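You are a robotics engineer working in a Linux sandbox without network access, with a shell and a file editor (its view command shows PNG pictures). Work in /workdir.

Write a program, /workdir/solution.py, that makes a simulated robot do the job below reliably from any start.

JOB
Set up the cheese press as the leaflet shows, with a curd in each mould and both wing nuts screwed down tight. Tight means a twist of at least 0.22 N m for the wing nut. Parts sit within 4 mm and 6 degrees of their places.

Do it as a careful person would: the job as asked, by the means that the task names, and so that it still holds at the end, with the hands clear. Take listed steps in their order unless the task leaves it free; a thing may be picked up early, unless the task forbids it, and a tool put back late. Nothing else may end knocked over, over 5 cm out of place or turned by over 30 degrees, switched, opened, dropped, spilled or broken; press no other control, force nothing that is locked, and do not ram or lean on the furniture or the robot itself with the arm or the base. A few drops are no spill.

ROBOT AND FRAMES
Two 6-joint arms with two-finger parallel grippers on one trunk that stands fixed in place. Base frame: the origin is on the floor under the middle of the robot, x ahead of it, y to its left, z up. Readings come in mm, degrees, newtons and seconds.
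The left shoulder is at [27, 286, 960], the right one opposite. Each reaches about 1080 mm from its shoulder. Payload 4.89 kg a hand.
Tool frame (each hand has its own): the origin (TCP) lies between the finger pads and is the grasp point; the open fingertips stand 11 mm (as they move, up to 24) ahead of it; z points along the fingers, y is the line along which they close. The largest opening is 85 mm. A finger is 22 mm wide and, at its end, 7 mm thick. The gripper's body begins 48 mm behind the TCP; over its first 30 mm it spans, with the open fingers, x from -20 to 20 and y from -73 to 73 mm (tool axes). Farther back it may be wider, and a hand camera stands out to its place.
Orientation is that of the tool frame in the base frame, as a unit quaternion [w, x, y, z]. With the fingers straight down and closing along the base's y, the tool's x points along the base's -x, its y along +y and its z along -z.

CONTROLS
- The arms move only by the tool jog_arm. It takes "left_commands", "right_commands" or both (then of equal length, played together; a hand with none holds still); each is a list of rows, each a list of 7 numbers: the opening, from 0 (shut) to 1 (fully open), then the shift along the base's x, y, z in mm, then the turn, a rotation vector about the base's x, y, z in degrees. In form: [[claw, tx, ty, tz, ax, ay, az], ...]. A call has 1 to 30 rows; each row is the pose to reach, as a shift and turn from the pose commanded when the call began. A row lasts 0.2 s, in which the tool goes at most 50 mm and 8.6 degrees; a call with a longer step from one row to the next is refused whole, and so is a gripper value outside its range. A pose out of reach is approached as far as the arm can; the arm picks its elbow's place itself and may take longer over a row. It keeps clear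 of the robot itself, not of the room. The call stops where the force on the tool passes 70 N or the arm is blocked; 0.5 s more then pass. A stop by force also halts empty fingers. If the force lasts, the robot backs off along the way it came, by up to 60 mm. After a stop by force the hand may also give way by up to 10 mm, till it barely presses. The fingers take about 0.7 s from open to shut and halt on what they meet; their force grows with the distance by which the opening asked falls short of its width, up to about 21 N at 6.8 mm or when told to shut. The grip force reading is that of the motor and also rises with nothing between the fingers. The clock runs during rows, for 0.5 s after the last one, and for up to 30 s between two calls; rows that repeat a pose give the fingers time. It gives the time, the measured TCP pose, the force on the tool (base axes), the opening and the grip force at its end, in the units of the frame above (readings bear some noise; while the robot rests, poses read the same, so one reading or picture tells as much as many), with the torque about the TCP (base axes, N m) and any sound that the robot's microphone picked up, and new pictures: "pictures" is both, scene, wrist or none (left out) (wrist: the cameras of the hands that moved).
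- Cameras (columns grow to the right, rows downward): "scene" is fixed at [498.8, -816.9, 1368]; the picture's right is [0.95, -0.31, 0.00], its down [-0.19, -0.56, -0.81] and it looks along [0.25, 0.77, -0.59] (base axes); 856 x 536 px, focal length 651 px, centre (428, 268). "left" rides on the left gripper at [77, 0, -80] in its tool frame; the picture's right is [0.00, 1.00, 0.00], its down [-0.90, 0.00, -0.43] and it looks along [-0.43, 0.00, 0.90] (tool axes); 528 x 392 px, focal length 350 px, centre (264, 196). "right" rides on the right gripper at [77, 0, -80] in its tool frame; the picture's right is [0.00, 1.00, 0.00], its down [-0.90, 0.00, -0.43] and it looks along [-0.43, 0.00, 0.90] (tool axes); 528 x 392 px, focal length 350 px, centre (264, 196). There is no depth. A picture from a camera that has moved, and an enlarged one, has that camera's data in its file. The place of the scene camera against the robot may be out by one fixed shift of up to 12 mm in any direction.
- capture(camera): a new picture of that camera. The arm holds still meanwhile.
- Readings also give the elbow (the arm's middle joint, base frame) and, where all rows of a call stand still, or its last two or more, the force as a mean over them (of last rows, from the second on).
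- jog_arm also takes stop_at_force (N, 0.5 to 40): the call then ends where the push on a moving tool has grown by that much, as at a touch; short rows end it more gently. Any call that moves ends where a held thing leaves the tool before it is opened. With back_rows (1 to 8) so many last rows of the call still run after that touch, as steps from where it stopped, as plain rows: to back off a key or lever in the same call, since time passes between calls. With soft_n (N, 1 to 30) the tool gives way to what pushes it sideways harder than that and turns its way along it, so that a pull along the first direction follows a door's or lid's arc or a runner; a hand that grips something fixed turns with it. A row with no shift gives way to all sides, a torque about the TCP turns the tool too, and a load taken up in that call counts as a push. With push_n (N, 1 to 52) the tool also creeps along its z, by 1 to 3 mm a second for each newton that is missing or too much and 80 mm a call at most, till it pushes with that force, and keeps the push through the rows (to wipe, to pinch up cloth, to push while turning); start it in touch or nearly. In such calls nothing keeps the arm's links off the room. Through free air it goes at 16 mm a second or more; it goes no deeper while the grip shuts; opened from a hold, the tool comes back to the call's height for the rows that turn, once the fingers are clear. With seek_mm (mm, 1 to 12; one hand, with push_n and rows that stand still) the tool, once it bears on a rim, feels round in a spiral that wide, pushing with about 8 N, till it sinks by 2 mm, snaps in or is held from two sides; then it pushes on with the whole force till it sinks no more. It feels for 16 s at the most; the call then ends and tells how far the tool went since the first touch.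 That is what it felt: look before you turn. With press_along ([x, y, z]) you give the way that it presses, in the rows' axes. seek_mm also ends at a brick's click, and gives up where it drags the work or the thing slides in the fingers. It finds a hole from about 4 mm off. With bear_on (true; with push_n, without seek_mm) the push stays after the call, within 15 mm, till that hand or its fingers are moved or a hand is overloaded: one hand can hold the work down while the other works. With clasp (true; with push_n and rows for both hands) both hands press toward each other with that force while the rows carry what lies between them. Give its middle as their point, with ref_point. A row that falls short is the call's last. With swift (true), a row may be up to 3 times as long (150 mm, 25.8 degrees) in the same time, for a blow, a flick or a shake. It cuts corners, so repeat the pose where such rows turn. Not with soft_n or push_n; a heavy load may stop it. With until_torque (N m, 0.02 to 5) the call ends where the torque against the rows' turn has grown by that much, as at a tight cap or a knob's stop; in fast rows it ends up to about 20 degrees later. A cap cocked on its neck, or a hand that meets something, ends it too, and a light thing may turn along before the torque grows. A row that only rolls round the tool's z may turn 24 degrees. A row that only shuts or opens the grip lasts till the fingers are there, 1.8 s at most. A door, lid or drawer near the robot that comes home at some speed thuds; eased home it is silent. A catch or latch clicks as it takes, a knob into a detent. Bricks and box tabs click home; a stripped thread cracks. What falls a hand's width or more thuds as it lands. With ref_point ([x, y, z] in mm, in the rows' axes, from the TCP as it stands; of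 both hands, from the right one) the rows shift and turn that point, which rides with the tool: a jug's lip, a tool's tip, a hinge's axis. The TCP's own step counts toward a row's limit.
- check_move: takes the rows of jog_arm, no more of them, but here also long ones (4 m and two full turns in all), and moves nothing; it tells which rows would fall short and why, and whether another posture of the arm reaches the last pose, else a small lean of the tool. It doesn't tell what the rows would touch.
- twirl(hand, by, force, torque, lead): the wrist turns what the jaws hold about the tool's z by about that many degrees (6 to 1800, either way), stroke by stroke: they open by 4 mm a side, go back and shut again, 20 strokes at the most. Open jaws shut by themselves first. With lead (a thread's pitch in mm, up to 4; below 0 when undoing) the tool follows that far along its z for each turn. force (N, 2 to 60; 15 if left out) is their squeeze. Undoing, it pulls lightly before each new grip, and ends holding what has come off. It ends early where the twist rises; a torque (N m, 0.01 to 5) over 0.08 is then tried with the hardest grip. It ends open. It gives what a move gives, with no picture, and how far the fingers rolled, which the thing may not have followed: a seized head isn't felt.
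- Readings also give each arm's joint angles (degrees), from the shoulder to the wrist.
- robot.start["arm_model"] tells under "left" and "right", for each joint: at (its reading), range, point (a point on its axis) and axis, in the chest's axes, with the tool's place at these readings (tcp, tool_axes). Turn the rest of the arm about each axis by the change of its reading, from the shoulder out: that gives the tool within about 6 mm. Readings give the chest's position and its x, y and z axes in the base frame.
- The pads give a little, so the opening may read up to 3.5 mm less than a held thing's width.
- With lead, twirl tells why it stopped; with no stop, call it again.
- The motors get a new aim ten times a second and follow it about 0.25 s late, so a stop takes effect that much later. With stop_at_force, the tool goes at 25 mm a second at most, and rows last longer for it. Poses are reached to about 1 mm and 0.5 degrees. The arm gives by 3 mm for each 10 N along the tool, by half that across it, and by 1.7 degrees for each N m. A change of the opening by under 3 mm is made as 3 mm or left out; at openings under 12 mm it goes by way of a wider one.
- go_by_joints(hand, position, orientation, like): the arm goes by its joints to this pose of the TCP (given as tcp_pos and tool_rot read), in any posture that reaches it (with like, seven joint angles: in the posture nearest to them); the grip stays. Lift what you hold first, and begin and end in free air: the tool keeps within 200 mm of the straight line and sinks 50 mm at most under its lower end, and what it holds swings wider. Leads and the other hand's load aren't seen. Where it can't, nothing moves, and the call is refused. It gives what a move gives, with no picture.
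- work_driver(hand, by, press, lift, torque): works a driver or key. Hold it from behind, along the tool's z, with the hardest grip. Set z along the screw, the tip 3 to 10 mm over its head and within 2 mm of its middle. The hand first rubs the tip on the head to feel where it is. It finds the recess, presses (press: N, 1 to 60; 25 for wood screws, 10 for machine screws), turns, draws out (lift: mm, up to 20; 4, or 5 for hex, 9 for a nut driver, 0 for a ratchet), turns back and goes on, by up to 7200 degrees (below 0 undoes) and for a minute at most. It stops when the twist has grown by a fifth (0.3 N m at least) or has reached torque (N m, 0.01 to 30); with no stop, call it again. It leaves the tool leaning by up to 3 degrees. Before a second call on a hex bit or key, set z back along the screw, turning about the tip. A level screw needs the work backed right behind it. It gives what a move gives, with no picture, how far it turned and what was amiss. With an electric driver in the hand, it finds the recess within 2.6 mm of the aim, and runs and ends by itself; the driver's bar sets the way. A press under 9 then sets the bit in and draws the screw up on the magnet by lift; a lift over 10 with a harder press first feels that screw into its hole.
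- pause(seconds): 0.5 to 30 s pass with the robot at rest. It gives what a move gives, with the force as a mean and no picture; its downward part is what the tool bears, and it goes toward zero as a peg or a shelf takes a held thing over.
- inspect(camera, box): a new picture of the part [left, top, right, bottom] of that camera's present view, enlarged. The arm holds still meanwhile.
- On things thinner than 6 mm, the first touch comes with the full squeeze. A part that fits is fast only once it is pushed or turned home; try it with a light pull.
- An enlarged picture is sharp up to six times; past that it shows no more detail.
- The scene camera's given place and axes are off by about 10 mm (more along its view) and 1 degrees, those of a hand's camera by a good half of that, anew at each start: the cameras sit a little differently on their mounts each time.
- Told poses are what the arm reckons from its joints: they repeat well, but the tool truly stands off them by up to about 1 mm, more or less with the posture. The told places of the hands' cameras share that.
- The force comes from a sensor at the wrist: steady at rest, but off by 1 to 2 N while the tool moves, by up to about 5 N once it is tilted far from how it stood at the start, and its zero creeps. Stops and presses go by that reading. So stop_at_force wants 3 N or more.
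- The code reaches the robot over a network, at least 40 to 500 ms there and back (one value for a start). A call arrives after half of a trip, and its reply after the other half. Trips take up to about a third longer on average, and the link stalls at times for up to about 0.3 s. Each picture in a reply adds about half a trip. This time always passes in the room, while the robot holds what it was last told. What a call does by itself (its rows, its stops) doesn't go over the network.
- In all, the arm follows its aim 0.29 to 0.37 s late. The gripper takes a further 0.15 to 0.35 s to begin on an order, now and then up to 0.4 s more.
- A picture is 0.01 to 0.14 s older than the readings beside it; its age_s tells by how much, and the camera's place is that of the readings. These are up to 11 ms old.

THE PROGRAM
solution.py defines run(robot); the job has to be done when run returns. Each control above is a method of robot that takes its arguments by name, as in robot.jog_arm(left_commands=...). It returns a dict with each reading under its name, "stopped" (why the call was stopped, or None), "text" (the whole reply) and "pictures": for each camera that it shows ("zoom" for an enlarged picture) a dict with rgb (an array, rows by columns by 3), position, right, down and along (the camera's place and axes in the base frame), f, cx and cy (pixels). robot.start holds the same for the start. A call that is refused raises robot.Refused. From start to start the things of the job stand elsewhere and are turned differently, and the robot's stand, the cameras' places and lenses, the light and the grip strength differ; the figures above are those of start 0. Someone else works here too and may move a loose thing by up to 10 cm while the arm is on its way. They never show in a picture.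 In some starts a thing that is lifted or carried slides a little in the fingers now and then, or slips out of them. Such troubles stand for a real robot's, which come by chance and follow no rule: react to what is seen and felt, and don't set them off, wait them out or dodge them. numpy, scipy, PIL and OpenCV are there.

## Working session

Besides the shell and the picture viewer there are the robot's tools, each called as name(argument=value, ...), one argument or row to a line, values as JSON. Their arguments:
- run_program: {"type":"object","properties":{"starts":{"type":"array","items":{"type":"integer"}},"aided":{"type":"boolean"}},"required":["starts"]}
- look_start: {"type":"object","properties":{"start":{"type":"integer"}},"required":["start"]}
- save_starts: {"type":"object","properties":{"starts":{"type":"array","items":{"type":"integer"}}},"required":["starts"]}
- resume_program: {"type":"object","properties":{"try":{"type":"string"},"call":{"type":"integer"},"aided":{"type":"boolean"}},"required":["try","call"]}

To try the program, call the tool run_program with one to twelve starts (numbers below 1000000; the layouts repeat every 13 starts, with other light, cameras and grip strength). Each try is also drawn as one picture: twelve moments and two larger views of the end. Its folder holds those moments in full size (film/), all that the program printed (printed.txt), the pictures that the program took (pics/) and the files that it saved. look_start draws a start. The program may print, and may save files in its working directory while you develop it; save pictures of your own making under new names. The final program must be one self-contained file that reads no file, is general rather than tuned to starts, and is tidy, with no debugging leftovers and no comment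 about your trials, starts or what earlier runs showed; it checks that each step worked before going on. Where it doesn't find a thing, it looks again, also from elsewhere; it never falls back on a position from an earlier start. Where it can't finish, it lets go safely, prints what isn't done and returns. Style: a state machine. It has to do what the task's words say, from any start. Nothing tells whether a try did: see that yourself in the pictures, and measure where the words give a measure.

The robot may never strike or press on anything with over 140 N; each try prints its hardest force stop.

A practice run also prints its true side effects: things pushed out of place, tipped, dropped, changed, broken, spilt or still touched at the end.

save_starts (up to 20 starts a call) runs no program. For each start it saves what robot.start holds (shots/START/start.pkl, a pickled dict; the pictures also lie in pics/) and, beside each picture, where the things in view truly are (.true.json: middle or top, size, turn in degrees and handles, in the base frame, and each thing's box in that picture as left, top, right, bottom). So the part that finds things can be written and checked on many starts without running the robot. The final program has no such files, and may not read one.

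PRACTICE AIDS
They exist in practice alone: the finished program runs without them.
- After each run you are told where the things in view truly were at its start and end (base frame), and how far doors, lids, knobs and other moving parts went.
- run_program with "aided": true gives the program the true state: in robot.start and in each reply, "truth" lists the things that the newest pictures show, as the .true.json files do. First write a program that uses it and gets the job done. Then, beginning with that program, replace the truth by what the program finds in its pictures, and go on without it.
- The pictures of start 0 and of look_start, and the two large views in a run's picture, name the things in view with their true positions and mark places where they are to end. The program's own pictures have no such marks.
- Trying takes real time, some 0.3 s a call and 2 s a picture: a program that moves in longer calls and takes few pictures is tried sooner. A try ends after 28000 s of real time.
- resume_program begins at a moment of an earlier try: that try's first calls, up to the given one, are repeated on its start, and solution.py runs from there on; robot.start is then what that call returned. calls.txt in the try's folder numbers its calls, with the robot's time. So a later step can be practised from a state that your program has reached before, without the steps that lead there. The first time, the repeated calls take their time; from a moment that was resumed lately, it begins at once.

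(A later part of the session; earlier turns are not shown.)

```bash
cd /workdir; cat runs/010_start0/log.txt | cut -c1-170 | sed -n 300,800p | grep -v -E "^\[[0-9]+ [0-9]+s\] (SET_DOWN|CARRY)" | awk 'NR>60' | head -330
```

```text
[380 616s]    held#151 follower 0.83 w 21.6 d [-0. -0.  0.] [-0.1  0.1 -0. ] ERR [ 0.1 -0.1 -1. ] tilt 0
[380 616s]    fit#152 mould 0.34 moved [ 0.4 -0.1  0. ] tilt 3.6 ERR [-3.6 -6.7 -0.1] tilt 0
[382 618s]    stop: stopped in row 4 (left hand): the force on the tool changed by as much as was asked; the commanded pose now li [-0.5, -0.4, 0.1] 
[382 618s]    feel left 11.8 [-0.5 -0.4  0.1]
[382 618s] ** The follower stuck 11.8 mm over its seat.
[384 620s]    fit#153 base 0.55 moved [-0.2  0.   0. ] tilt 0.5 ERR [-3.7 -6.6 -0.6] tilt 0
[385 620s]    held#154 follower 0.80 w 21.6 d [ 0.1  0.1 -0. ] [-0.2  0.8  0. ] ERR [-0.1 -0.2 -1.1] tilt 1
[385 620s]    fit#155 mould 0.41 moved [-0.2  0.4 -0. ] tilt 3.7 ERR [-4.4 -6.2 -0.1] tilt 0
[387 623s]    stop: stopped in row 4 (left hand): the force on the tool changed by as much as was asked; the commanded pose now li [-0.8, -1.3, 1.2] 
[387 623s]    feel left 11.9 [-0.8 -1.3  1.2]
[387 623s] ** The follower stuck 11.9 mm over its seat.
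[388 624s] SET_ASIDE follower [ 737.9 -136.2  856.9]
[390 631s]    stop: stopped in row 9 (left hand): the force on the tool changed by as much as was asked; the commanded pose now li [-0.7, -0.6, -0.4] 
[390 631s]    feel left 7.0 [-0.7 -0.6 -0.4]
[392 634s] CHECK_SET_DOWN follower [675.1  99.9 760. ]
[394 636s]    fit#156 follower 0.84 moved [-0.1 -0.3  0. ] tilt 1.0 ERR [-1.  -0.4 -1. ] tilt 0
[394 636s] LOCATE follower [675.   99.6 760. ]
[397 637s]    fit#157 follower 0.84 moved [ 0. -0.  0.] tilt 1.0 ERR [-1.  -0.4 -0.9] tilt 0
[397 637s] TAKE follower [675.   99.6 760.1]
[397 637s]    grasp left lean 1 cost 0.0 [675.   99.6 785.7] 22 36.0
[399 643s]    fit#158 follower 0.88 moved [ 0.3 -0.1  0.2] tilt 1.0 ERR [-0.7 -0.5 -0.7] tilt 0
[399 643s]    fit#159 follower 0.87 moved [ 0.1 -0.2  0.5] tilt 1.0 ERR [-0.9 -0.6 -0.5] tilt 0
[400 646s]    feel left None [-0.3 -0.6 -0.4]
[403 650s]    held#160 follower 0.85 w 21.6 d [-0.4  0.   0.3] [ 0.2  0.1 -0. ] ERR [-0.6  0.2 -1.2] tilt 0
[404 655s] FIT_IN follower [675.4  99.2 785.8]
[405 655s]    fit#161 base 0.61 moved [0.2 0.4 0. ] tilt 0.5 ERR [-3.5 -6.3 -0.6] tilt 0
[406 655s]    held#162 follower 0.83 w 21.6 d [-0.2 -0.   0.3] [-0.1  0.2  0. ] ERR [-0.4 -1.2 -1.5] tilt 0
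[406 655s]    fit#163 mould 0.34 moved [ 0.5  1.  -0. ] tilt 3.7 ERR [-3.6 -5.2 -0.1] tilt 0
[408 658s]    stop: stopped in row 4 (left hand): the force on the tool changed by as much as was asked; the commanded pose now li [-0.9, -0.2, 0.2] 
[408 658s]    feel left 11.5 [-0.9 -0.2  0.2]
[408 658s] ** The follower stuck 11.5 mm over its seat.
[410 659s]    fit#164 base 0.62 moved [0.3 0.6 0. ] tilt 0.5 ERR [-3.2 -5.7 -0.6] tilt 0
[411 659s]    held#165 follower 0.83 w 21.6 d [-0.1  0.   0. ] [-0.  -0.1  0. ] ERR [-0.6 -0.7 -1.7] tilt 1
[411 659s]    fit#166 mould 0.29 moved [ 0.   0.7 -0. ] tilt 3.8 ERR [-3.8 -5.  -0.1] tilt 0
[413 662s]    stop: stopped in row 5 (left hand): the force on the tool changed by as much as was asked; the commanded pose now li [-0.1, -0.2, 0.0] 
[413 662s]    feel left 11.5 [-0.1 -0.2  0. ]
[413 662s] ** The follower stuck 11.5 mm over its seat.
[415 663s]    fit#167 base 0.62 moved [0.  0.6 0. ] tilt 0.5 ERR [-3.1 -5.1 -0.6] tilt 0
[416 663s]    held#168 follower 0.85 w 21.6 d [-0. -0.  0.] [0. 0. 0.] ERR [-0.8 -1.  -1.5] tilt 1
[416 663s]    fit#169 mould 0.36 moved [ 0.   0.4 -0. ] tilt 3.9 ERR [-3.7 -4.6 -0.1] tilt 0
[418 666s]    stop: stopped in row 4 (left hand): the force on the tool changed by as much as was asked; the commanded pose now li [-0.7, -0.3, 0.1] 
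[418 666s]    feel left 11.2 [-0.7 -0.3  0.1]
[418 666s] ** The follower stuck 11.2 mm over its seat.
[419 668s] SET_ASIDE follower [ 737.2 -135.   856.5]
[421 674s]    stop: stopped in row 9 (left hand): the force on the tool changed by as much as was asked; the commanded pose now li [-0.4, -0.5, 0.4] 
[421 674s]    feel left 6.5 [-0.4 -0.5  0.4]
[423 677s] CHECK_SET_DOWN follower [674.7  99.7 760. ]
[425 679s]    fit#170 follower 0.87 moved [-0.6 -0.1  0. ] tilt 1.0 ERR [-0.9 -0.4 -1. ] tilt 0
[425 679s] LOCATE follower [674.1  99.6 760. ]
[428 681s]    fit#171 follower 0.86 moved [-0.  -0.2  0. ] tilt 1.0 ERR [-0.9 -0.6 -0.9] tilt 0
[428 681s] TAKE follower [674.1  99.4 760.1]
[428 681s]    grasp left lean 1 cost 0.0 [674.1  99.4 785.7] 22 36.0
[430 687s]    fit#172 follower 0.87 moved [-0.1 -0.3  0.3] tilt 1.0 ERR [-1.  -0.9 -0.7] tilt 0
[430 687s]    fit#173 follower 0.87 moved [-0.1 -0.1  0.4] tilt 1.0 ERR [-1.1 -0.7 -0.5] tilt 0
[431 690s]    feel left None [-0.5 -0.1 -0.4]
[434 694s]    held#174 follower 0.88 w 21.6 d [0.1 0.  0.6] [-0.1  0.   0. ] ERR [-0.2 -1.  -1.6] tilt 0
[435 698s] FIT_IN follower [673.8  99.  784.4]
[436 698s]    fit#175 base 0.53 moved [0.3 0.  0. ] tilt 0.5 ERR [-2.9 -5.1 -0.6] tilt 0
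[437 698s]    held#176 follower 0.82 w 21.6 d [-0.4  0.1  0.6] [ 0.1  0.3 -0. ] ERR [-0.4  0.4 -1.4] tilt 0
[437 698s]    fit#177 mould 0.39 moved [-1.  -0.5 -0. ] tilt 3.9 ERR [-4.4 -5.5 -0.1] tilt 0
[439 701s]    stop: stopped in row 4 (left hand): the force on the tool changed by as much as was asked; the commanded pose now li [-0.5, -0.3, -1.2] 
[439 701s]    feel left 11.6 [-0.5 -0.3 -1.2]
[439 701s] ** The follower stuck 11.6 mm over its seat.
[441 703s]    fit#178 base 0.55 moved [-0.3 -0.2  0. ] tilt 0.5 ERR [-3.1 -5.2 -0.6] tilt 0
[442 703s]    held#179 follower 0.82 w 21.6 d [ 0. -0.  0.] [ 0.1  0.5 -0. ] ERR [ 0.1  0.5 -1.4] tilt 1
[442 703s]    fit#180 mould 0.41 moved [-0.  -0.4 -0. ] tilt 4.0 ERR [-3.8 -5.6 -0.1] tilt 0
[444 706s]    stop: stopped in row 4 (left hand): the force on the tool changed by as much as was asked; the commanded pose now li [-0.2, -0.3, -0.3] 
[444 706s]    feel left 11.5 [-0.2 -0.3 -0.3]
[444 706s] ** The follower stuck 11.5 mm over its seat.
[446 707s]    fit#181 base 0.55 moved [0.1 0.1 0. ] tilt 0.5 ERR [-3.  -5.2 -0.6] tilt 0
[447 707s]    held#182 follower 0.79 w 21.6 d [ 0.  0. -0.] [-0.   0.4  0. ] ERR [ 0.2  0.2 -1.2] tilt 0
[447 707s]    fit#183 mould 0.41 moved [0.3 0.  0. ] tilt 4.0 ERR [-3.3 -5.1 -0.1] tilt 0
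[449 710s]    stop: stopped in row 4 (left hand): the force on the tool changed by as much as was asked; the commanded pose now li [-0.3, -0.2, 0.3] 
[449 710s]    feel left 11.5 [-0.3 -0.2  0.3]
[449 710s] ** The follower stuck 11.5 mm over its seat.
[450 711s] SET_ASIDE follower [ 738.2 -134.8  856.8]
[452 718s]    stop: stopped in row 9 (left hand): the force on the tool changed by as much as was asked; the commanded pose now li [-0.1, 0.5, -0.4] 
[452 718s]    feel left 6.3 [-0.1  0.5 -0.4]
[454 721s] CHECK_SET_DOWN follower [674.3  99.7 760. ]
[456 723s]    fit#184 follower 0.87 moved [-0.5  0.5  0. ] tilt 1.0 ERR [-1.1  0.2 -1. ] tilt 0
[456 723s] LOCATE follower [673.9 100.2 760. ]
[459 725s]    fit#185 follower 0.87 moved [ 0.4 -0.2  0. ] tilt 1.0 ERR [-0.8 -0.  -1. ] tilt 0
[459 725s] TAKE follower [674.2 100.  760. ]
[459 725s]    grasp left lean 1 cost 0.0 [674.2 100.  785.7] 22 36.0
[461 730s]    fit#186 follower 0.84 moved [-0.3  0.1  0.2] tilt 1.0 ERR [-1.1  0.  -0.8] tilt 0
[461 730s]    fit#187 follower 0.86 moved [-0.2  0.1  0.5] tilt 1.0 ERR [-0.9  0.1 -0.5] tilt 0
[462 734s]    feel left None [ 0.2 -0.1 -0.9]
[465 737s]    held#188 follower 0.89 w 21.6 d [-0.2  0.1 -0.1] [-0.1  0.3  0. ] ERR [-1.5 -0.7 -1.4] tilt 0
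[466 742s] FIT_IN follower [673.5  99.3 785.6]
[467 742s]    fit#189 base 0.58 moved [ 0.1 -0.2  0. ] tilt 0.5 ERR [-3.  -5.3 -0.6] tilt 0
[468 742s]    held#190 follower 0.84 w 21.6 d [ 0.   0.  -0.2] [-0.   0.1  0. ] ERR [ 0.1 -0.3 -1.1] tilt 0
[468 742s]    fit#191 mould 0.37 moved [ 0.3  0.7 -0. ] tilt 4.1 ERR [-3.4 -4.6 -0.1] tilt 0
[470 745s]    stop: stopped in row 4 (left hand): the force on the tool changed by as much as was asked; the commanded pose now li [-0.7, -0.5, -0.3] 
[470 745s]    feel left 12.0 [-0.7 -0.5 -0.3]
[470 745s] ** The follower stuck 12.0 mm over its seat.
[472 746s]    fit#192 base 0.53 moved [0.5 1.  0. ] tilt 0.5 ERR [-2.5 -4.3 -0.6] tilt 0
[473 746s]    held#193 follower 0.84 w 21.6 d [-0. -0.  0.] [ 0.1 -0.1 -0. ] ERR [-0.2 -0.7 -0.9] tilt 1
[473 746s]    fit#194 mould 0.40 moved [ 0.4  0.3 -0. ] tilt 4.2 ERR [-2.8 -2.9 -0.1] tilt 0
[475 749s]    stop: stopped in row 4 (left hand): the force on the tool changed by as much as was asked; the commanded pose now li [-0.3, -0.2, -0.7] 
[475 749s]    feel left 11.9 [-0.3 -0.2 -0.7]
[475 749s] ** The follower stuck 11.9 mm over its seat.
[477 750s]    fit#195 base 0.57 moved [0.  0.2 0. ] tilt 0.5 ERR [-2.5 -4.1 -0.6] tilt 0
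[478 750s]    held#196 follower 0.81 w 21.6 d [-0. -0.  0.] [-0.  -0.1  0. ] ERR [-0.7 -0.9 -1.6] tilt 0
[478 750s]    fit#197 mould 0.41 moved [ 0.1  0.2 -0. ] tilt 4.2 ERR [-3.  -2.8 -0.1] tilt 0
[480 753s]    stop: stopped in row 4 (left hand): the force on the tool changed by as much as was asked; the commanded pose now li [-0.3, 0.1, -0.3] 
[480 753s]    feel left 11.7 [-0.3  0.1 -0.3]
[480 753s] ** The follower stuck 11.7 mm over its seat.
[481 755s] SET_ASIDE follower [ 738.3 -132.9  856.4]
[483 761s]    stop: stopped in row 9 (left hand): the force on the tool changed by as much as was asked; the commanded pose now li [-0.2, -0.2, -0.2] 
[483 761s]    feel left 7.0 [-0.2 -0.2 -0.2]
[485 764s] CHECK_SET_DOWN follower [675.  100.1 760. ]
[487 766s]    fit#198 follower 0.84 moved [-0.3 -0.2  0. ] tilt 1.0 ERR [-1.3 -0.  -1. ] tilt 0
[487 766s] LOCATE follower [674.7 100.  760. ]
[490 768s]    fit#199 follower 0.84 moved [-0.  0.  0.] tilt 1.0 ERR [-1.4 -0.  -1. ] tilt 0
[490 768s] TAKE follower [674.6 100.  760. ]
[490 768s]    grasp left lean 1 cost 0.0 [674.6 100.  785.7] 22 36.0
[492 774s]    fit#200 follower 0.86 moved [ 0.4 -0.1  0.2] tilt 1.0 ERR [-1.  -0.1 -0.8] tilt 0
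[492 774s]    fit#201 follower 0.86 moved [0.2 0.1 0.5] tilt 1.0 ERR [-1.1  0.  -0.4] tilt 0
[493 777s]    feel left None [-0.2 -0.5 -0.7]
[496 781s]    held#202 follower 0.87 w 21.6 d [-0.3  0.   0.6] [-0.  0.  0.] ERR [-0.3 -0.1 -1. ] tilt 0
[497 785s] FIT_IN follower [674.7  99.9 785. ]
[498 785s]    fit#203 base 0.51 moved [-0.5 -0.8  0. ] tilt 0.5 ERR [-3.  -4.9 -0.6] tilt 0
[499 785s]    held#204 follower 0.84 w 21.6 d [ 0.   0.  -0.1] [-0.  -0.1 -0. ] ERR [-0.  -0.4 -1. ] tilt 0
[499 785s]    fit#205 mould 0.41 moved [-0.2  0.2 -0. ] tilt 4.3 ERR [-3.7 -3.7 -0.1] tilt 0
[501 788s]    stop: stopped in row 4 (left hand): the force on the tool changed by as much as was asked; the commanded pose now li [-0.3, -0.7, 0.2] 
[501 788s]    feel left 12.1 [-0.3 -0.7  0.2]
[501 788s] ** The follower stuck 12.1 mm over its seat.
[503 789s]    fit#206 base 0.53 moved [ 0.  -0.2  0. ] tilt 0.5 ERR [-2.9 -5.1 -0.6] tilt 0
[504 789s]    held#207 follower 0.78 w 21.6 d [-0.2  0.   0.2] [-0.   0.2  0. ] ERR [-0.4 -0.1 -1.2] tilt 1
[504 789s]    fit#208 mould 0.40 moved [-0.4  0.3 -0. ] tilt 4.3 ERR [-3.9 -3.8 -0.1] tilt 0
[506 792s]    stop: stopped in row 4 (left hand): the force on the tool changed by as much as was asked; the commanded pose now li [-0.7, 0.1, 0.3] 
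[506 792s]    feel left 11.8 [-0.7  0.1  0.3]
[506 792s] ** The follower stuck 11.8 mm over its seat.
[508 794s]    fit#209 base 0.52 moved [-0.  0.  0.] tilt 0.5 ERR [-2.9 -5.1 -0.6] tilt 0
[509 794s]    held#210 follower 0.83 w 21.6 d [ 0.2  0.  -0.1] [-0.1  1.1  0. ] ERR [-0.6  0.4 -1.3] tilt 1
[509 794s]    fit#211 mould 0.36 moved [-0.2  0.1  0. ] tilt 4.4 ERR [-3.7 -4.  -0.1] tilt 0
[511 796s]    stop: stopped in row 4 (left hand): the force on the tool changed by as much as was asked; the commanded pose now li [-0.3, -0.2, 0.0] 
[511 796s]    feel left 11.8 [-0.3 -0.2  0. ]
[511 796s] ** The follower stuck 11.8 mm over its seat.
[512 798s] SET_ASIDE follower [ 738.4 -134.6  856.7]
[514 804s]    stop: stopped in row 9 (left hand): the force on the tool changed by as much as was asked; the commanded pose now li [0.1, -0.5, -0.2] 
[514 804s]    feel left 6.7 [ 0.1 -0.5 -0.2]
[516 808s] CHECK_SET_DOWN follower [674.5  99.4 760. ]
[518 809s]    fit#212 follower 0.77 moved [-0.5 -0.1  0. ] tilt 1.0 ERR [-1.  -0.7 -1. ] tilt 0
[518 809s] LOCATE follower [674.   99.3 760. ]
[521 811s]    fit#213 follower 0.82 moved [0.1 0.1 0. ] tilt 1.0 ERR [-0.9 -0.7 -0.9] tilt 0
[521 811s] TAKE follower [674.1  99.3 760.1]
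[521 811s]    grasp left lean 1 cost 0.0 [674.1  99.3 785.7] 22 36.0
[523 817s]    fit#214 follower 0.84 moved [-0.3  0.3  0.2] tilt 1.0 ERR [-1.2 -0.3 -0.8] tilt 0
[523 817s]    fit#215 follower 0.84 moved [-0.2  0.3  0.5] tilt 1.0 ERR [-1.1 -0.4 -0.5] tilt 0
[524 821s]    feel left None [-0.7 -0.5  0. ]
[527 824s]    held#216 follower 0.87 w 21.6 d [0.  0.  0.9] [-0.  -0.2  0. ] ERR [-1.4 -0.8 -1.3] tilt 0
[529 834s] FIT_IN follower [673.6  99.2 784.7]
[530 834s]    fit#217 base 0.54 moved [ 0.3 -0.2  0. ] tilt 0.5 ERR [-2.7 -5.4 -0.6] tilt 0
[531 834s]    held#218 follower 0.88 w 21.6 d [ 0.  -0.  -0.2] [ 0.  -0.2  0. ] ERR [-1.  -0.3 -0.6] tilt 0
[531 834s]    fit#219 mould 0.40 moved [-0.5  0.2  0. ] tilt 4.4 ERR [-3.8 -4.1 -0.1] tilt 0
[533 837s]    stop: stopped in row 4 (left hand): the force on the tool changed by as much as was asked; the commanded pose now li [-0.6, -0.6, -0.4] 
[533 837s]    feel left 11.8 [-0.6 -0.6 -0.4]
[533 837s] ** The follower stuck 11.8 mm over its seat.
[535 838s]    fit#220 base 0.52 moved [-0.1  0.1  0. ] tilt 0.5 ERR [-2.8 -5.3 -0.6] tilt 0
[536 838s]    held#221 follower 0.89 w 21.6 d [-0.   0.  -0.1] [-0.1 -0.  -0. ] ERR [-1.1  0.3 -0.8] tilt 0
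[536 838s]    fit#222 mould 0.38 moved [-0.2  0.3  0. ] tilt 4.5 ERR [-3.6 -3.9 -0.1] tilt 0
[538 841s]    stop: stopped in row 4 (left hand): the force on the tool changed by as much as was asked; the commanded pose now li [-0.4, -1.0, -0.5] 
[538 841s]    feel left 12.0 [-0.4 -1.  -0.5]
[538 841s] ** The follower stuck 12.0 mm over its seat.
[540 842s]    fit#223 base 0.55 moved [-0.3 -0.3  0. ] tilt 0.5 ERR [-3.  -5.6 -0.6] tilt 0
[541 842s]    held#224 follower 0.90 w 21.6 d [0. 0. 0.] [-0.   0.1 -0. ] ERR [-0.5  0.4 -1. ] tilt 0
[541 842s]    fit#225 mould 0.39 moved [-0.4  0.2  0. ] tilt 4.5 ERR [-4.1 -4.3 -0.1] tilt 0
[543 845s]    stop: stopped in row 4 (left hand): the force on the tool changed by as much as was asked; the commanded pose now li [-0.3, -0.5, -0.1] 
[543 845s]    feel left 12.0 [-0.3 -0.5 -0.1]
[543 845s] ** The follower stuck 12.0 mm over its seat.
[544 847s] SET_ASIDE follower [ 737.5 -133.6  857. ]
[547 859s]    stop: stopped in row 8 (left hand): the force on the tool changed by as much as was asked; the commanded pose now li [-0.4, -0.9, -0.1] 
[547 859s]    feel left 7.0 [-0.4 -0.9 -0.1]
[549 862s] CHECK_SET_DOWN follower [674.1 100.3 760. ]
[551 863s]    fit#226 follower 0.81 moved [-0.4 -0.1  0. ] tilt 1.0 ERR [-1.4  0.3 -1. ] tilt 0
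[551 863s] LOCATE follower [673.6 100.3 760. ]
[554 865s]    fit#227 follower 0.82 moved [-0.1 -0.3  0. ] tilt 1.0 ERR [-1.5 -0.  -1. ] tilt 0
[554 865s] TAKE follower [673.5 100.  760. ]
[554 865s]    grasp left lean 1 cost 0.0 [673.5 100.  785.7] 22 36.0
[557 876s]    fit#228 follower 0.86 moved [0.5 0.3 0.2] tilt 1.0 ERR [-1.   0.3 -0.8] tilt 0
[557 876s]    fit#229 follower 0.82 moved [0.4 0.2 0.6] tilt 1.0 ERR [-1.   0.2 -0.3] tilt 0
[558 880s]    feel left None [-0.8 -1.3 -0.9]
[561 883s]    held#230 follower 0.91 w 21.6 d [-0.6  0.1  0.5] [-0.   0.1  0. ] ERR [-0.7  0.5 -1. ] tilt 0
[562 890s] FIT_IN follower [673.3 100.5 785. ]
[563 890s]    fit#231 base 0.58 moved [0.2 0.3 0. ] tilt 0.5 ERR [-2.9 -5.2 -0.6] tilt 0
[564 890s]    held#232 follower 0.83 w 21.6 d [ 0.  -0.  -0.2] [-0.   0.1  0. ] ERR [-0.4 -0.8 -0.7] tilt 0
[564 890s]    fit#233 mould 0.39 moved [ 0.5  0.6 -0. ] tilt 4.6 ERR [-3.  -3.6 -0.1] tilt 0
[566 893s]    stop: stopped in row 4 (left hand): the force on the tool changed by as much as was asked; the commanded pose now li [-1.0, -0.8, -0.1] 
[566 893s]    feel left 11.7 [-1.  -0.8 -0.1]
[566 893s] ** The follower stuck 11.7 mm over its seat.
[568 894s]    fit#234 base 0.59 moved [-0.1  0.6  0. ] tilt 0.5 ERR [-2.9 -4.7 -0.6] tilt 0
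[569 894s]    held#235 follower 0.87 w 21.6 d [ 0.1 -0.  -0.2] [ 0.   0.1 -0. ] ERR [-0.4 -0.5 -1.2] tilt 0
[569 894s]    fit#236 mould 0.40 moved [ 0.5  0.6 -0. ] tilt 4.6 ERR [-3.1 -3.1 -0.1] tilt 0
[571 897s]    stop: stopped in row 4 (left hand): the force on the tool changed by as much as was asked; the commanded pose now li [-0.9, -0.4, 0.2] 
[571 897s]    feel left 11.9 [-0.9 -0.4  0.2]
[571 897s] ** The follower stuck 11.9 mm over its seat.
[573 898s]    fit#237 base 0.56 moved [ 0.4 -0.1  0. ] tilt 0.5 ERR [-2.6 -4.7 -0.6] tilt 0
[574 898s]    held#238 follower 0.82 w 21.6 d [-0.1 -0.  -0. ] [ 0.1 -0.  -0. ] ERR [-0.1 -0.7 -0.5] tilt 1
[574 898s]    fit#239 mould 0.39 moved [ 0.4  0.2 -0. ] tilt 4.7 ERR [-2.8 -3.5 -0.1] tilt 0
[576 901s]    stop: stopped in row 5 (left hand): the force on the tool changed by as much as was asked; the commanded pose now li [-1.0, -0.6, -0.3] 
[576 901s]    feel left 11.7 [-1.  -0.6 -0.3]
[576 901s] ** The follower stuck 11.7 mm over its seat.
[577 903s] SET_ASIDE follower [ 737.9 -133.7  856.5]
[579 912s]    stop: stopped in row 9 (left hand): the force on the tool changed by as much as was asked; the commanded pose now li [-0.4, -0.7, 0.3] 
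[579 912s]    feel left 6.9 [-0.4 -0.7  0.3]
[581 914s] CHECK_SET_DOWN follower [674.3  99.7 760. ]
[583 916s]    fit#240 follower 0.85 moved [-0.  -0.1  0. ] tilt 1.0 ERR [-0.7 -0.3 -0.9] tilt 0
[583 916s] LOCATE follower [674.3  99.7 760.1]
[586 918s]    fit#241 follower 0.84 moved [ 0.1 -0.1  0. ] tilt 1.0 ERR [-0.7 -0.5 -0.9] tilt 0
[586 918s] TAKE follower [674.3  99.5 760.1]
[586 918s]    grasp left lean 1 cost 0.0 [674.3  99.5 785.7] 22 36.0
[589 929s]    fit#242 follower 0.85 moved [-0.  -0.3  0.2] tilt 1.0 ERR [-0.7 -0.8 -0.7] tilt 0
[589 929s]    fit#243 follower 0.86 moved [ 0.  -0.3  0.5] tilt 1.0 ERR [-0.6 -0.7 -0.5] tilt 0
[590 933s]    feel left None [-0.6 -0.7 -0.2]
[593 936s]    held#244 follower 0.90 w 21.6 d [0.1 0.  0.4] [-0.   0.1  0. ] ERR [-0.9 -0.3 -1.1] tilt 0
[594 943s] FIT_IN follower [674.1  98.7 784.9]
[595 943s]    fit#245 base 0.52 moved [-0.4 -0.5  0. ] tilt 0.5 ERR [-2.9 -5.2 -0.6] tilt 0
[596 943s]    held#246 follower 0.85 w 21.6 d [ 0.1  0.  -0.3] [-0.  -0.1  0. ] ERR [-0.8  0.3 -0.9] tilt 0
[596 943s]    fit#247 mould 0.39 moved [-0.3 -0.1 -0. ] tilt 4.7 ERR [-3.8 -4.2 -0.1] tilt 0
[598 946s]    stop: stopped in row 4 (left hand): the force on the tool changed by as much as was asked; the commanded pose now li [-0.7, -0.8, -0.1] 
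[598 946s]    feel left 12.2 [-0.7 -0.8 -0.1]
[598 946s] ** The follower stuck 12.2 mm over its seat.
[600 947s]    fit#248 base 0.51 moved [ 0.  -0.1  0. ] tilt 0.5 ERR [-2.9 -5.3 -0.6] tilt 0
[601 947s]    held#249 follower 0.81 w 21.6 d [0. 0. 0.] [ 0.   0.4 -0. ] ERR [-0.6  0.3 -1.1] tilt 1
[601 947s]    fit#250 mould 0.36 moved [-0.1  0.2 -0. ] tilt 4.8 ERR [-3.6 -4.1 -0.1] tilt 0
[603 950s]    stop: stopped in row 4 (left hand): the force on the tool changed by as much as was asked; the commanded pose now li [-0.5, -0.4, 0.5] 
[603 950s]    feel left 12.2 [-0.5 -0.4  0.5]
[603 950s] ** The follower stuck 12.2 mm over its seat.
[605 951s]    fit#251 base 0.52 moved [-0.   0.1  0. ] tilt 0.5 ERR [-3.  -5.2 -0.6] tilt 0
[606 951s]    held#252 follower 0.82 w 21.6 d [-0.   0.   0.1] [-0.1  0.7  0. ] ERR [ 0.3  0.5 -0.9] tilt 1
[606 951s]    fit#253 mould 0.39 moved [-0.3  0.1 -0. ] tilt 4.8 ERR [-3.9 -4.1 -0.1] tilt 0
[608 954s]    stop: stopped in row 4 (left hand): the force on the tool changed by as much as was asked; the commanded pose now li [-1.1, -0.7, 0.7] 
[608 954s]    feel left 11.8 [-1.1 -0.7  0.7]
[608 954s] ** The follower stuck 11.8 mm over its seat.
[609 956s] SET_ASIDE follower [ 738.3 -134.5  857.1]
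[611 964s]    stop: stopped in row 8 (left hand): the force on the tool changed by as much as was asked; the commanded pose now li [-0.3, -0.8, -0.4] 
[611 964s]    feel left 7.3 [-0.3 -0.8 -0.4]
[613 967s] CHECK_SET_DOWN follower [674.1  99.2 760. ]
[615 969s]    fit#254 follower 0.83 moved [ 0.2 -0.   0. ] tilt 1.0 ERR [-0.8  0.2 -1. ] tilt 0
[615 969s] LOCATE follower [674.2  99.2 760. ]
[618 971s]    fit#255 follower 0.77 moved [0.2 0.2 0. ] tilt 1.0 ERR [-0.5  0.4 -1. ] tilt 0
[618 971s] TAKE follower [674.5  99.4 760. ]
[618 971s]    grasp left lean 1 cost 0.0 [674.5  99.4 785.7] 22 36.0
[620 976s]    fit#256 follower 0.86 moved [-0.  -0.4  0.2] tilt 1.0 ERR [-0.6 -0.  -0.7] tilt 0
[620 976s]    fit#257 follower 0.79 moved [-0.  -0.2  0.3] tilt 1.0 ERR [-0.6  0.2 -0.7] tilt 0
[621 980s]    feel left None [-0.4 -1.  -0.5]
[624 984s]    held#258 follower 0.87 w 21.6 d [ 0.  -0.   0.5] [ 0.1  0.2 -0. ] ERR [-0.7 -0.4 -1.5] tilt 0
[625 988s] FIT_IN follower [673.3  98.6 784.5]
[626 988s]    fit#259 base 0.60 moved [ 0.  -0.3  0. ] tilt 0.5 ERR [-3.  -5.5 -0.6] tilt 0
[627 988s]    held#260 follower 0.82 w 21.6 d [-0.  0.  0.] [ 0.1  0.1 -0. ] ERR [-0.5 -0.7 -1. ] tilt 0
[627 988s]    fit#261 mould 0.40 moved [ 0.6  0.6 -0. ] tilt 4.9 ERR [-2.9 -3.9 -0.1] tilt 0
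[629 991s]    stop: stopped in row 4 (left hand): the force on the tool changed by as much as was asked; the commanded pose now li [-0.2, -0.5, -0.3] 
[629 991s]    feel left 11.9 [-0.2 -0.5 -0.3]
[629 991s] ** The follower stuck 11.9 mm over its seat.
[631 992s]    fit#262 base 0.57 moved [0.5 1.3 0. ] tilt 0.5 ERR [-2.4 -4.2 -0.6] tilt 0
[632 992s]    held#263 follower 0.87 w 21.6 d [ 0.   0.  -0.2] [ 0.1 -0.1 -0. ] ERR [-0.8 -0.6 -0.9] tilt 0
[632 992s]    fit#264 mould 0.42 moved [ 0.4  0.4 -0. ] tilt 4.9 ERR [-2.7 -2.7 -0.1] tilt 0
[634 996s]    stop: stopped in row 4 (left hand): the force on the tool changed by as much as was asked; the commanded pose now li [-0.8, -0.9, -0.4] 
[634 996s]    feel left 12.0 [-0.8 -0.9 -0.4]
[634 996s] ** The follower stuck 12.0 mm over its seat.
[636 997s]    fit#265 base 0.60 moved [0.5 1.1 0. ] tilt 0.5 ERR [-1.9 -3.1 -0.6] tilt 0
[637 997s]    held#266 follower 0.85 w 21.6 d [-0. -0. -0.] [ 0.1  0.  -0. ] ERR [-0.2 -0.3 -0.5] tilt 0
[637 997s]    fit#267 mould 0.40 moved [ 0.  0. -0.] tilt 5.0 ERR [-2.5 -2.  -0.1] tilt 0
[639 1000s]    stop: stopped in row 4 (left hand): the force on the tool changed by as much as was asked; the commanded pose now li [-0.1, -0.6, -0.4] 
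[639 1000s]    feel left 11.8 [-0.1 -0.6 -0.4]
[639 1000s] ** The follower stuck 11.8 mm over its seat.
[640 1001s] SET_ASIDE follower [ 738.8 -133.3  856.5]
[642 1008s]    stop: stopped in row 9 (left hand): the force on the tool changed by as much as was asked; the commanded pose now li [-0.6, -0.3, 0.3] 
[642 1008s]    feel left 7.1 [-0.6 -0.3  0.3]
[644 1011s] CHECK_SET_DOWN follower [675.4 100.3 760. ]
[646 1013s]    fit#268 follower 0.86 moved [-0.6 -0.3  0. ] tilt 1.0 ERR [-1.2  0.  -1. ] tilt 0
[646 1013s] LOCATE follower [674.8 100.  760. ]
[649 1014s]    fit#269 follower 0.85 moved [ 0.1 -0.1  0. ] tilt 1.0 ERR [-1.1 -0.1 -0.9] tilt 0
[649 1014s] TAKE follower [674.9  99.9 760.1]
[649 1014s]    grasp left lean 1 cost 0.0 [674.9  99.9 785.7] 22 36.0
[651 1021s]    fit#270 follower 0.85 moved [0.  0.  0.1] tilt 1.0 ERR [-1.1 -0.  -0.8] tilt 0
[651 1021s]    fit#271 follower 0.86 moved [0. 0. 0.] tilt 1.0 ERR [-1.1 -0.1 -0.9] tilt 0
[652 1024s]    feel left None [-0.3 -1.   0.2]
[655 1028s]    held#272 follower 0.89 w 21.6 d [0.6 0.  0.1] [ 0.   0.1 -0. ] ERR [-1.2 -0.3 -1.7] tilt 0
[657 1038s] FIT_IN follower [674.8  99.7 785.3]
[658 1038s]    fit#273 base 0.53 moved [0.1 0.3 0. ] tilt 0.5 ERR [-1.8 -2.8 -0.6] tilt 0
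[659 1038s]    held#274 follower 0.90 w 21.6 d [-0.  -0.  -0.1] [ 0.1 -0.1 -0. ] ERR [-0.5  0.1 -1.4] tilt 0
[659 1038s]    fit#275 mould 0.46 moved [0.1 0.1 0. ] tilt 5.0 ERR [-2.3 -1.6 -0.1] tilt 0
[661 1042s]    feel left None [ 0.3 -0.7  2.3]
[663 1045s] CHECK_FITTED follower [ 739.7 -131.6  841. ]
[664 1045s]    fit#276 follower 0.86 moved [0.8 1.3 0.2] tilt 1.3 ERR [-0.5 -0.2  0.2] tilt 0
[664 1045s] ** The follower is in, 1.6 mm off.
[664 1045s] LOCATE follower [904.7 272.5 760.6]
[667 1048s]    fit#277 follower 0.83 moved [ 0.3 -0.1  0.1] tilt 0.0 ERR [-1.  -0.7 -0.3] tilt 0
[667 1048s] TAKE follower [905.  272.3 760.7]
[667 1048s]    grasp left lean 0 cost 0.0 [905.  272.3 786.3] 22 36.0
[669 1051s]    fit#278 follower 0.82 moved [ 0.3 -0.   0.1] tilt 0.3 ERR [-0.7 -0.7 -0.2] tilt 0
[669 1051s]    fit#279 follower 0.81 moved [ 0.1  0.  -0.1] tilt 0.0 ERR [-0.9 -0.7 -0.4] tilt 0
[670 1055s]    feel left None [-0.4 -0.9  0.2]
[673 1058s]    held#280 follower 0.85 w 21.6 d [-0.2  0.1  0.4] [-0.1  0.1  0. ] ERR [-0.9  0.2 -1.3] tilt 0
[675 1066s] FIT_IN follower [904.1 272.2 785.7]
[676 1066s]    fit#281 base 0.71 moved [1.  2.7 0. ] tilt 0.5 ERR [-0.7 -0.1 -0.6] tilt 0
[677 1066s]    held#282 follower 0.87 w 21.6 d [ 0.1  0.  -0.3] [-0. -0.  0.] ERR [-0.7  0.5 -1.3] tilt 0
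[677 1066s]    fit#283 mould 0.79 moved [ 0.4 -1.   0. ] tilt 5.0 ERR [-1.  -0.4 -0.2] tilt 0
[679 1070s]    feel left None [-0.4 -0.7  3.5]
[681 1074s] CHECK_FITTED follower [766.1 -71.4 841. ]
[682 1074s]    fit#284 follower 0.85 moved [ 0.2 -0.2  0.2] tilt 1.2 ERR [-0.7 -0.6  0.2] tilt 0
[682 1074s] ** The follower is in, 0.4 mm off.
[682 1074s] LOCATE wooden bar [ 825.4 -351.8  757.4]
[686 1081s]    fit#285 wooden bar 0.95 moved [-0.  -0.2  0.2] tilt 0.0 ERR [-0.6  0.  -0.4] tilt 0
[686 1081s] TAKE wooden bar [ 825.4 -352.   757.6]
[686 1081s]    grasp right lean 0 cost 0.0 [ 826.1 -376.   773.7] 36 50.0
[688 1085s]    fit#286 wooden bar 0.95 moved [0.4 0.  0.4] tilt 0.2 ERR [-0.2  0.1 -0. ] tilt 0
[688 1085s]    fit#287 wooden bar 0.93 moved [ 0.1  0.  -0.2] tilt 0.0 ERR [-0.5  0.1 -0.6] tilt 0
[689 1089s]    feel left None [-0.7 -0.8 -0.1]
[692 1093s]    held#288 wooden bar 0.97 w 35.9 d [ 0.6 -0.1 -0.8] [-0.   0.1  0.2] ERR [-0.2  0.  -0.4] tilt 0
[693 1098s] FIT_IN wooden bar [ 825.8 -352.   782.6]
[694 1098s]    fit#289 base 0.26 moved [0.4 0.1 0. ] tilt 0.5 ERR [-0.3  0.  -0.6] tilt 0
[695 1098s]    held#290 wooden bar 0.96 w 35.9 d [ 0.  -0.  -0.1] [-0.  -0.1  0. ] ERR [-0.5 -0.3 -0.6] tilt 0
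[697 1106s]    stop: stopped in row 24 (right hand): the force on the tool changed by as much as was asked; the commanded pose now  [0.2, -0.5, 0.5] 
[697 1106s]    feel left 2.6 [ 0.2 -0.5  0.5]
[699 1109s] CHECK_FITTED wooden bar [753.3 -99.1 867.4]
[700 1109s]    fit#291 wooden bar 0.95 moved [ 0.   0.3 -0.2] tilt 1.1 ERR [0.3 0.2 0.2] tilt 0
[700 1109s] ** The wooden bar is in, 0.3 mm off.
[700 1109s] LOCATE spring [ 701.6 -287.7  756.4]
[703 1111s]    fit#292 spring 0.72 moved [-0.1 -0.7 -0. ] tilt 0.0 ERR [-0.4 -0.4 -0.6] tilt 0
[703 1111s] TAKE spring [ 701.6 -288.4  756.4]
[703 1111s]    grasp right lean 0 cost 0.0 [ 701.6 -288.4  777.4] 19.4 33.4
[705 1115s]    fit#293 spring 0.75 moved [-0.1  0.7  0.1] tilt 0.2 ERR [-0.5  0.3 -0.5] tilt 0
[705 1115s]    fit#294 spring 0.72 moved [ 0.2  0.5 -0. ] tilt 0.0 ERR [-0.2  0.1 -0.6] tilt 0
[706 1118s]    feel left None [-1.  -0.5  0.1]
[709 1122s]    held#295 spring 0.80 w 19.2 d [ 1.4 -0.1 -1.4] [-0.   0.9  0. ] ERR [-0.9 -1.5  0.9] tilt 0
[710 1128s] FIT_IN spring [ 702.1 -289.5  782.9]
[711 1128s]    fit#296 base 0.82 moved [ 0.7  0.3 -0. ] tilt 0.5 ERR [ 0.   0.2 -0.6] tilt 0
```

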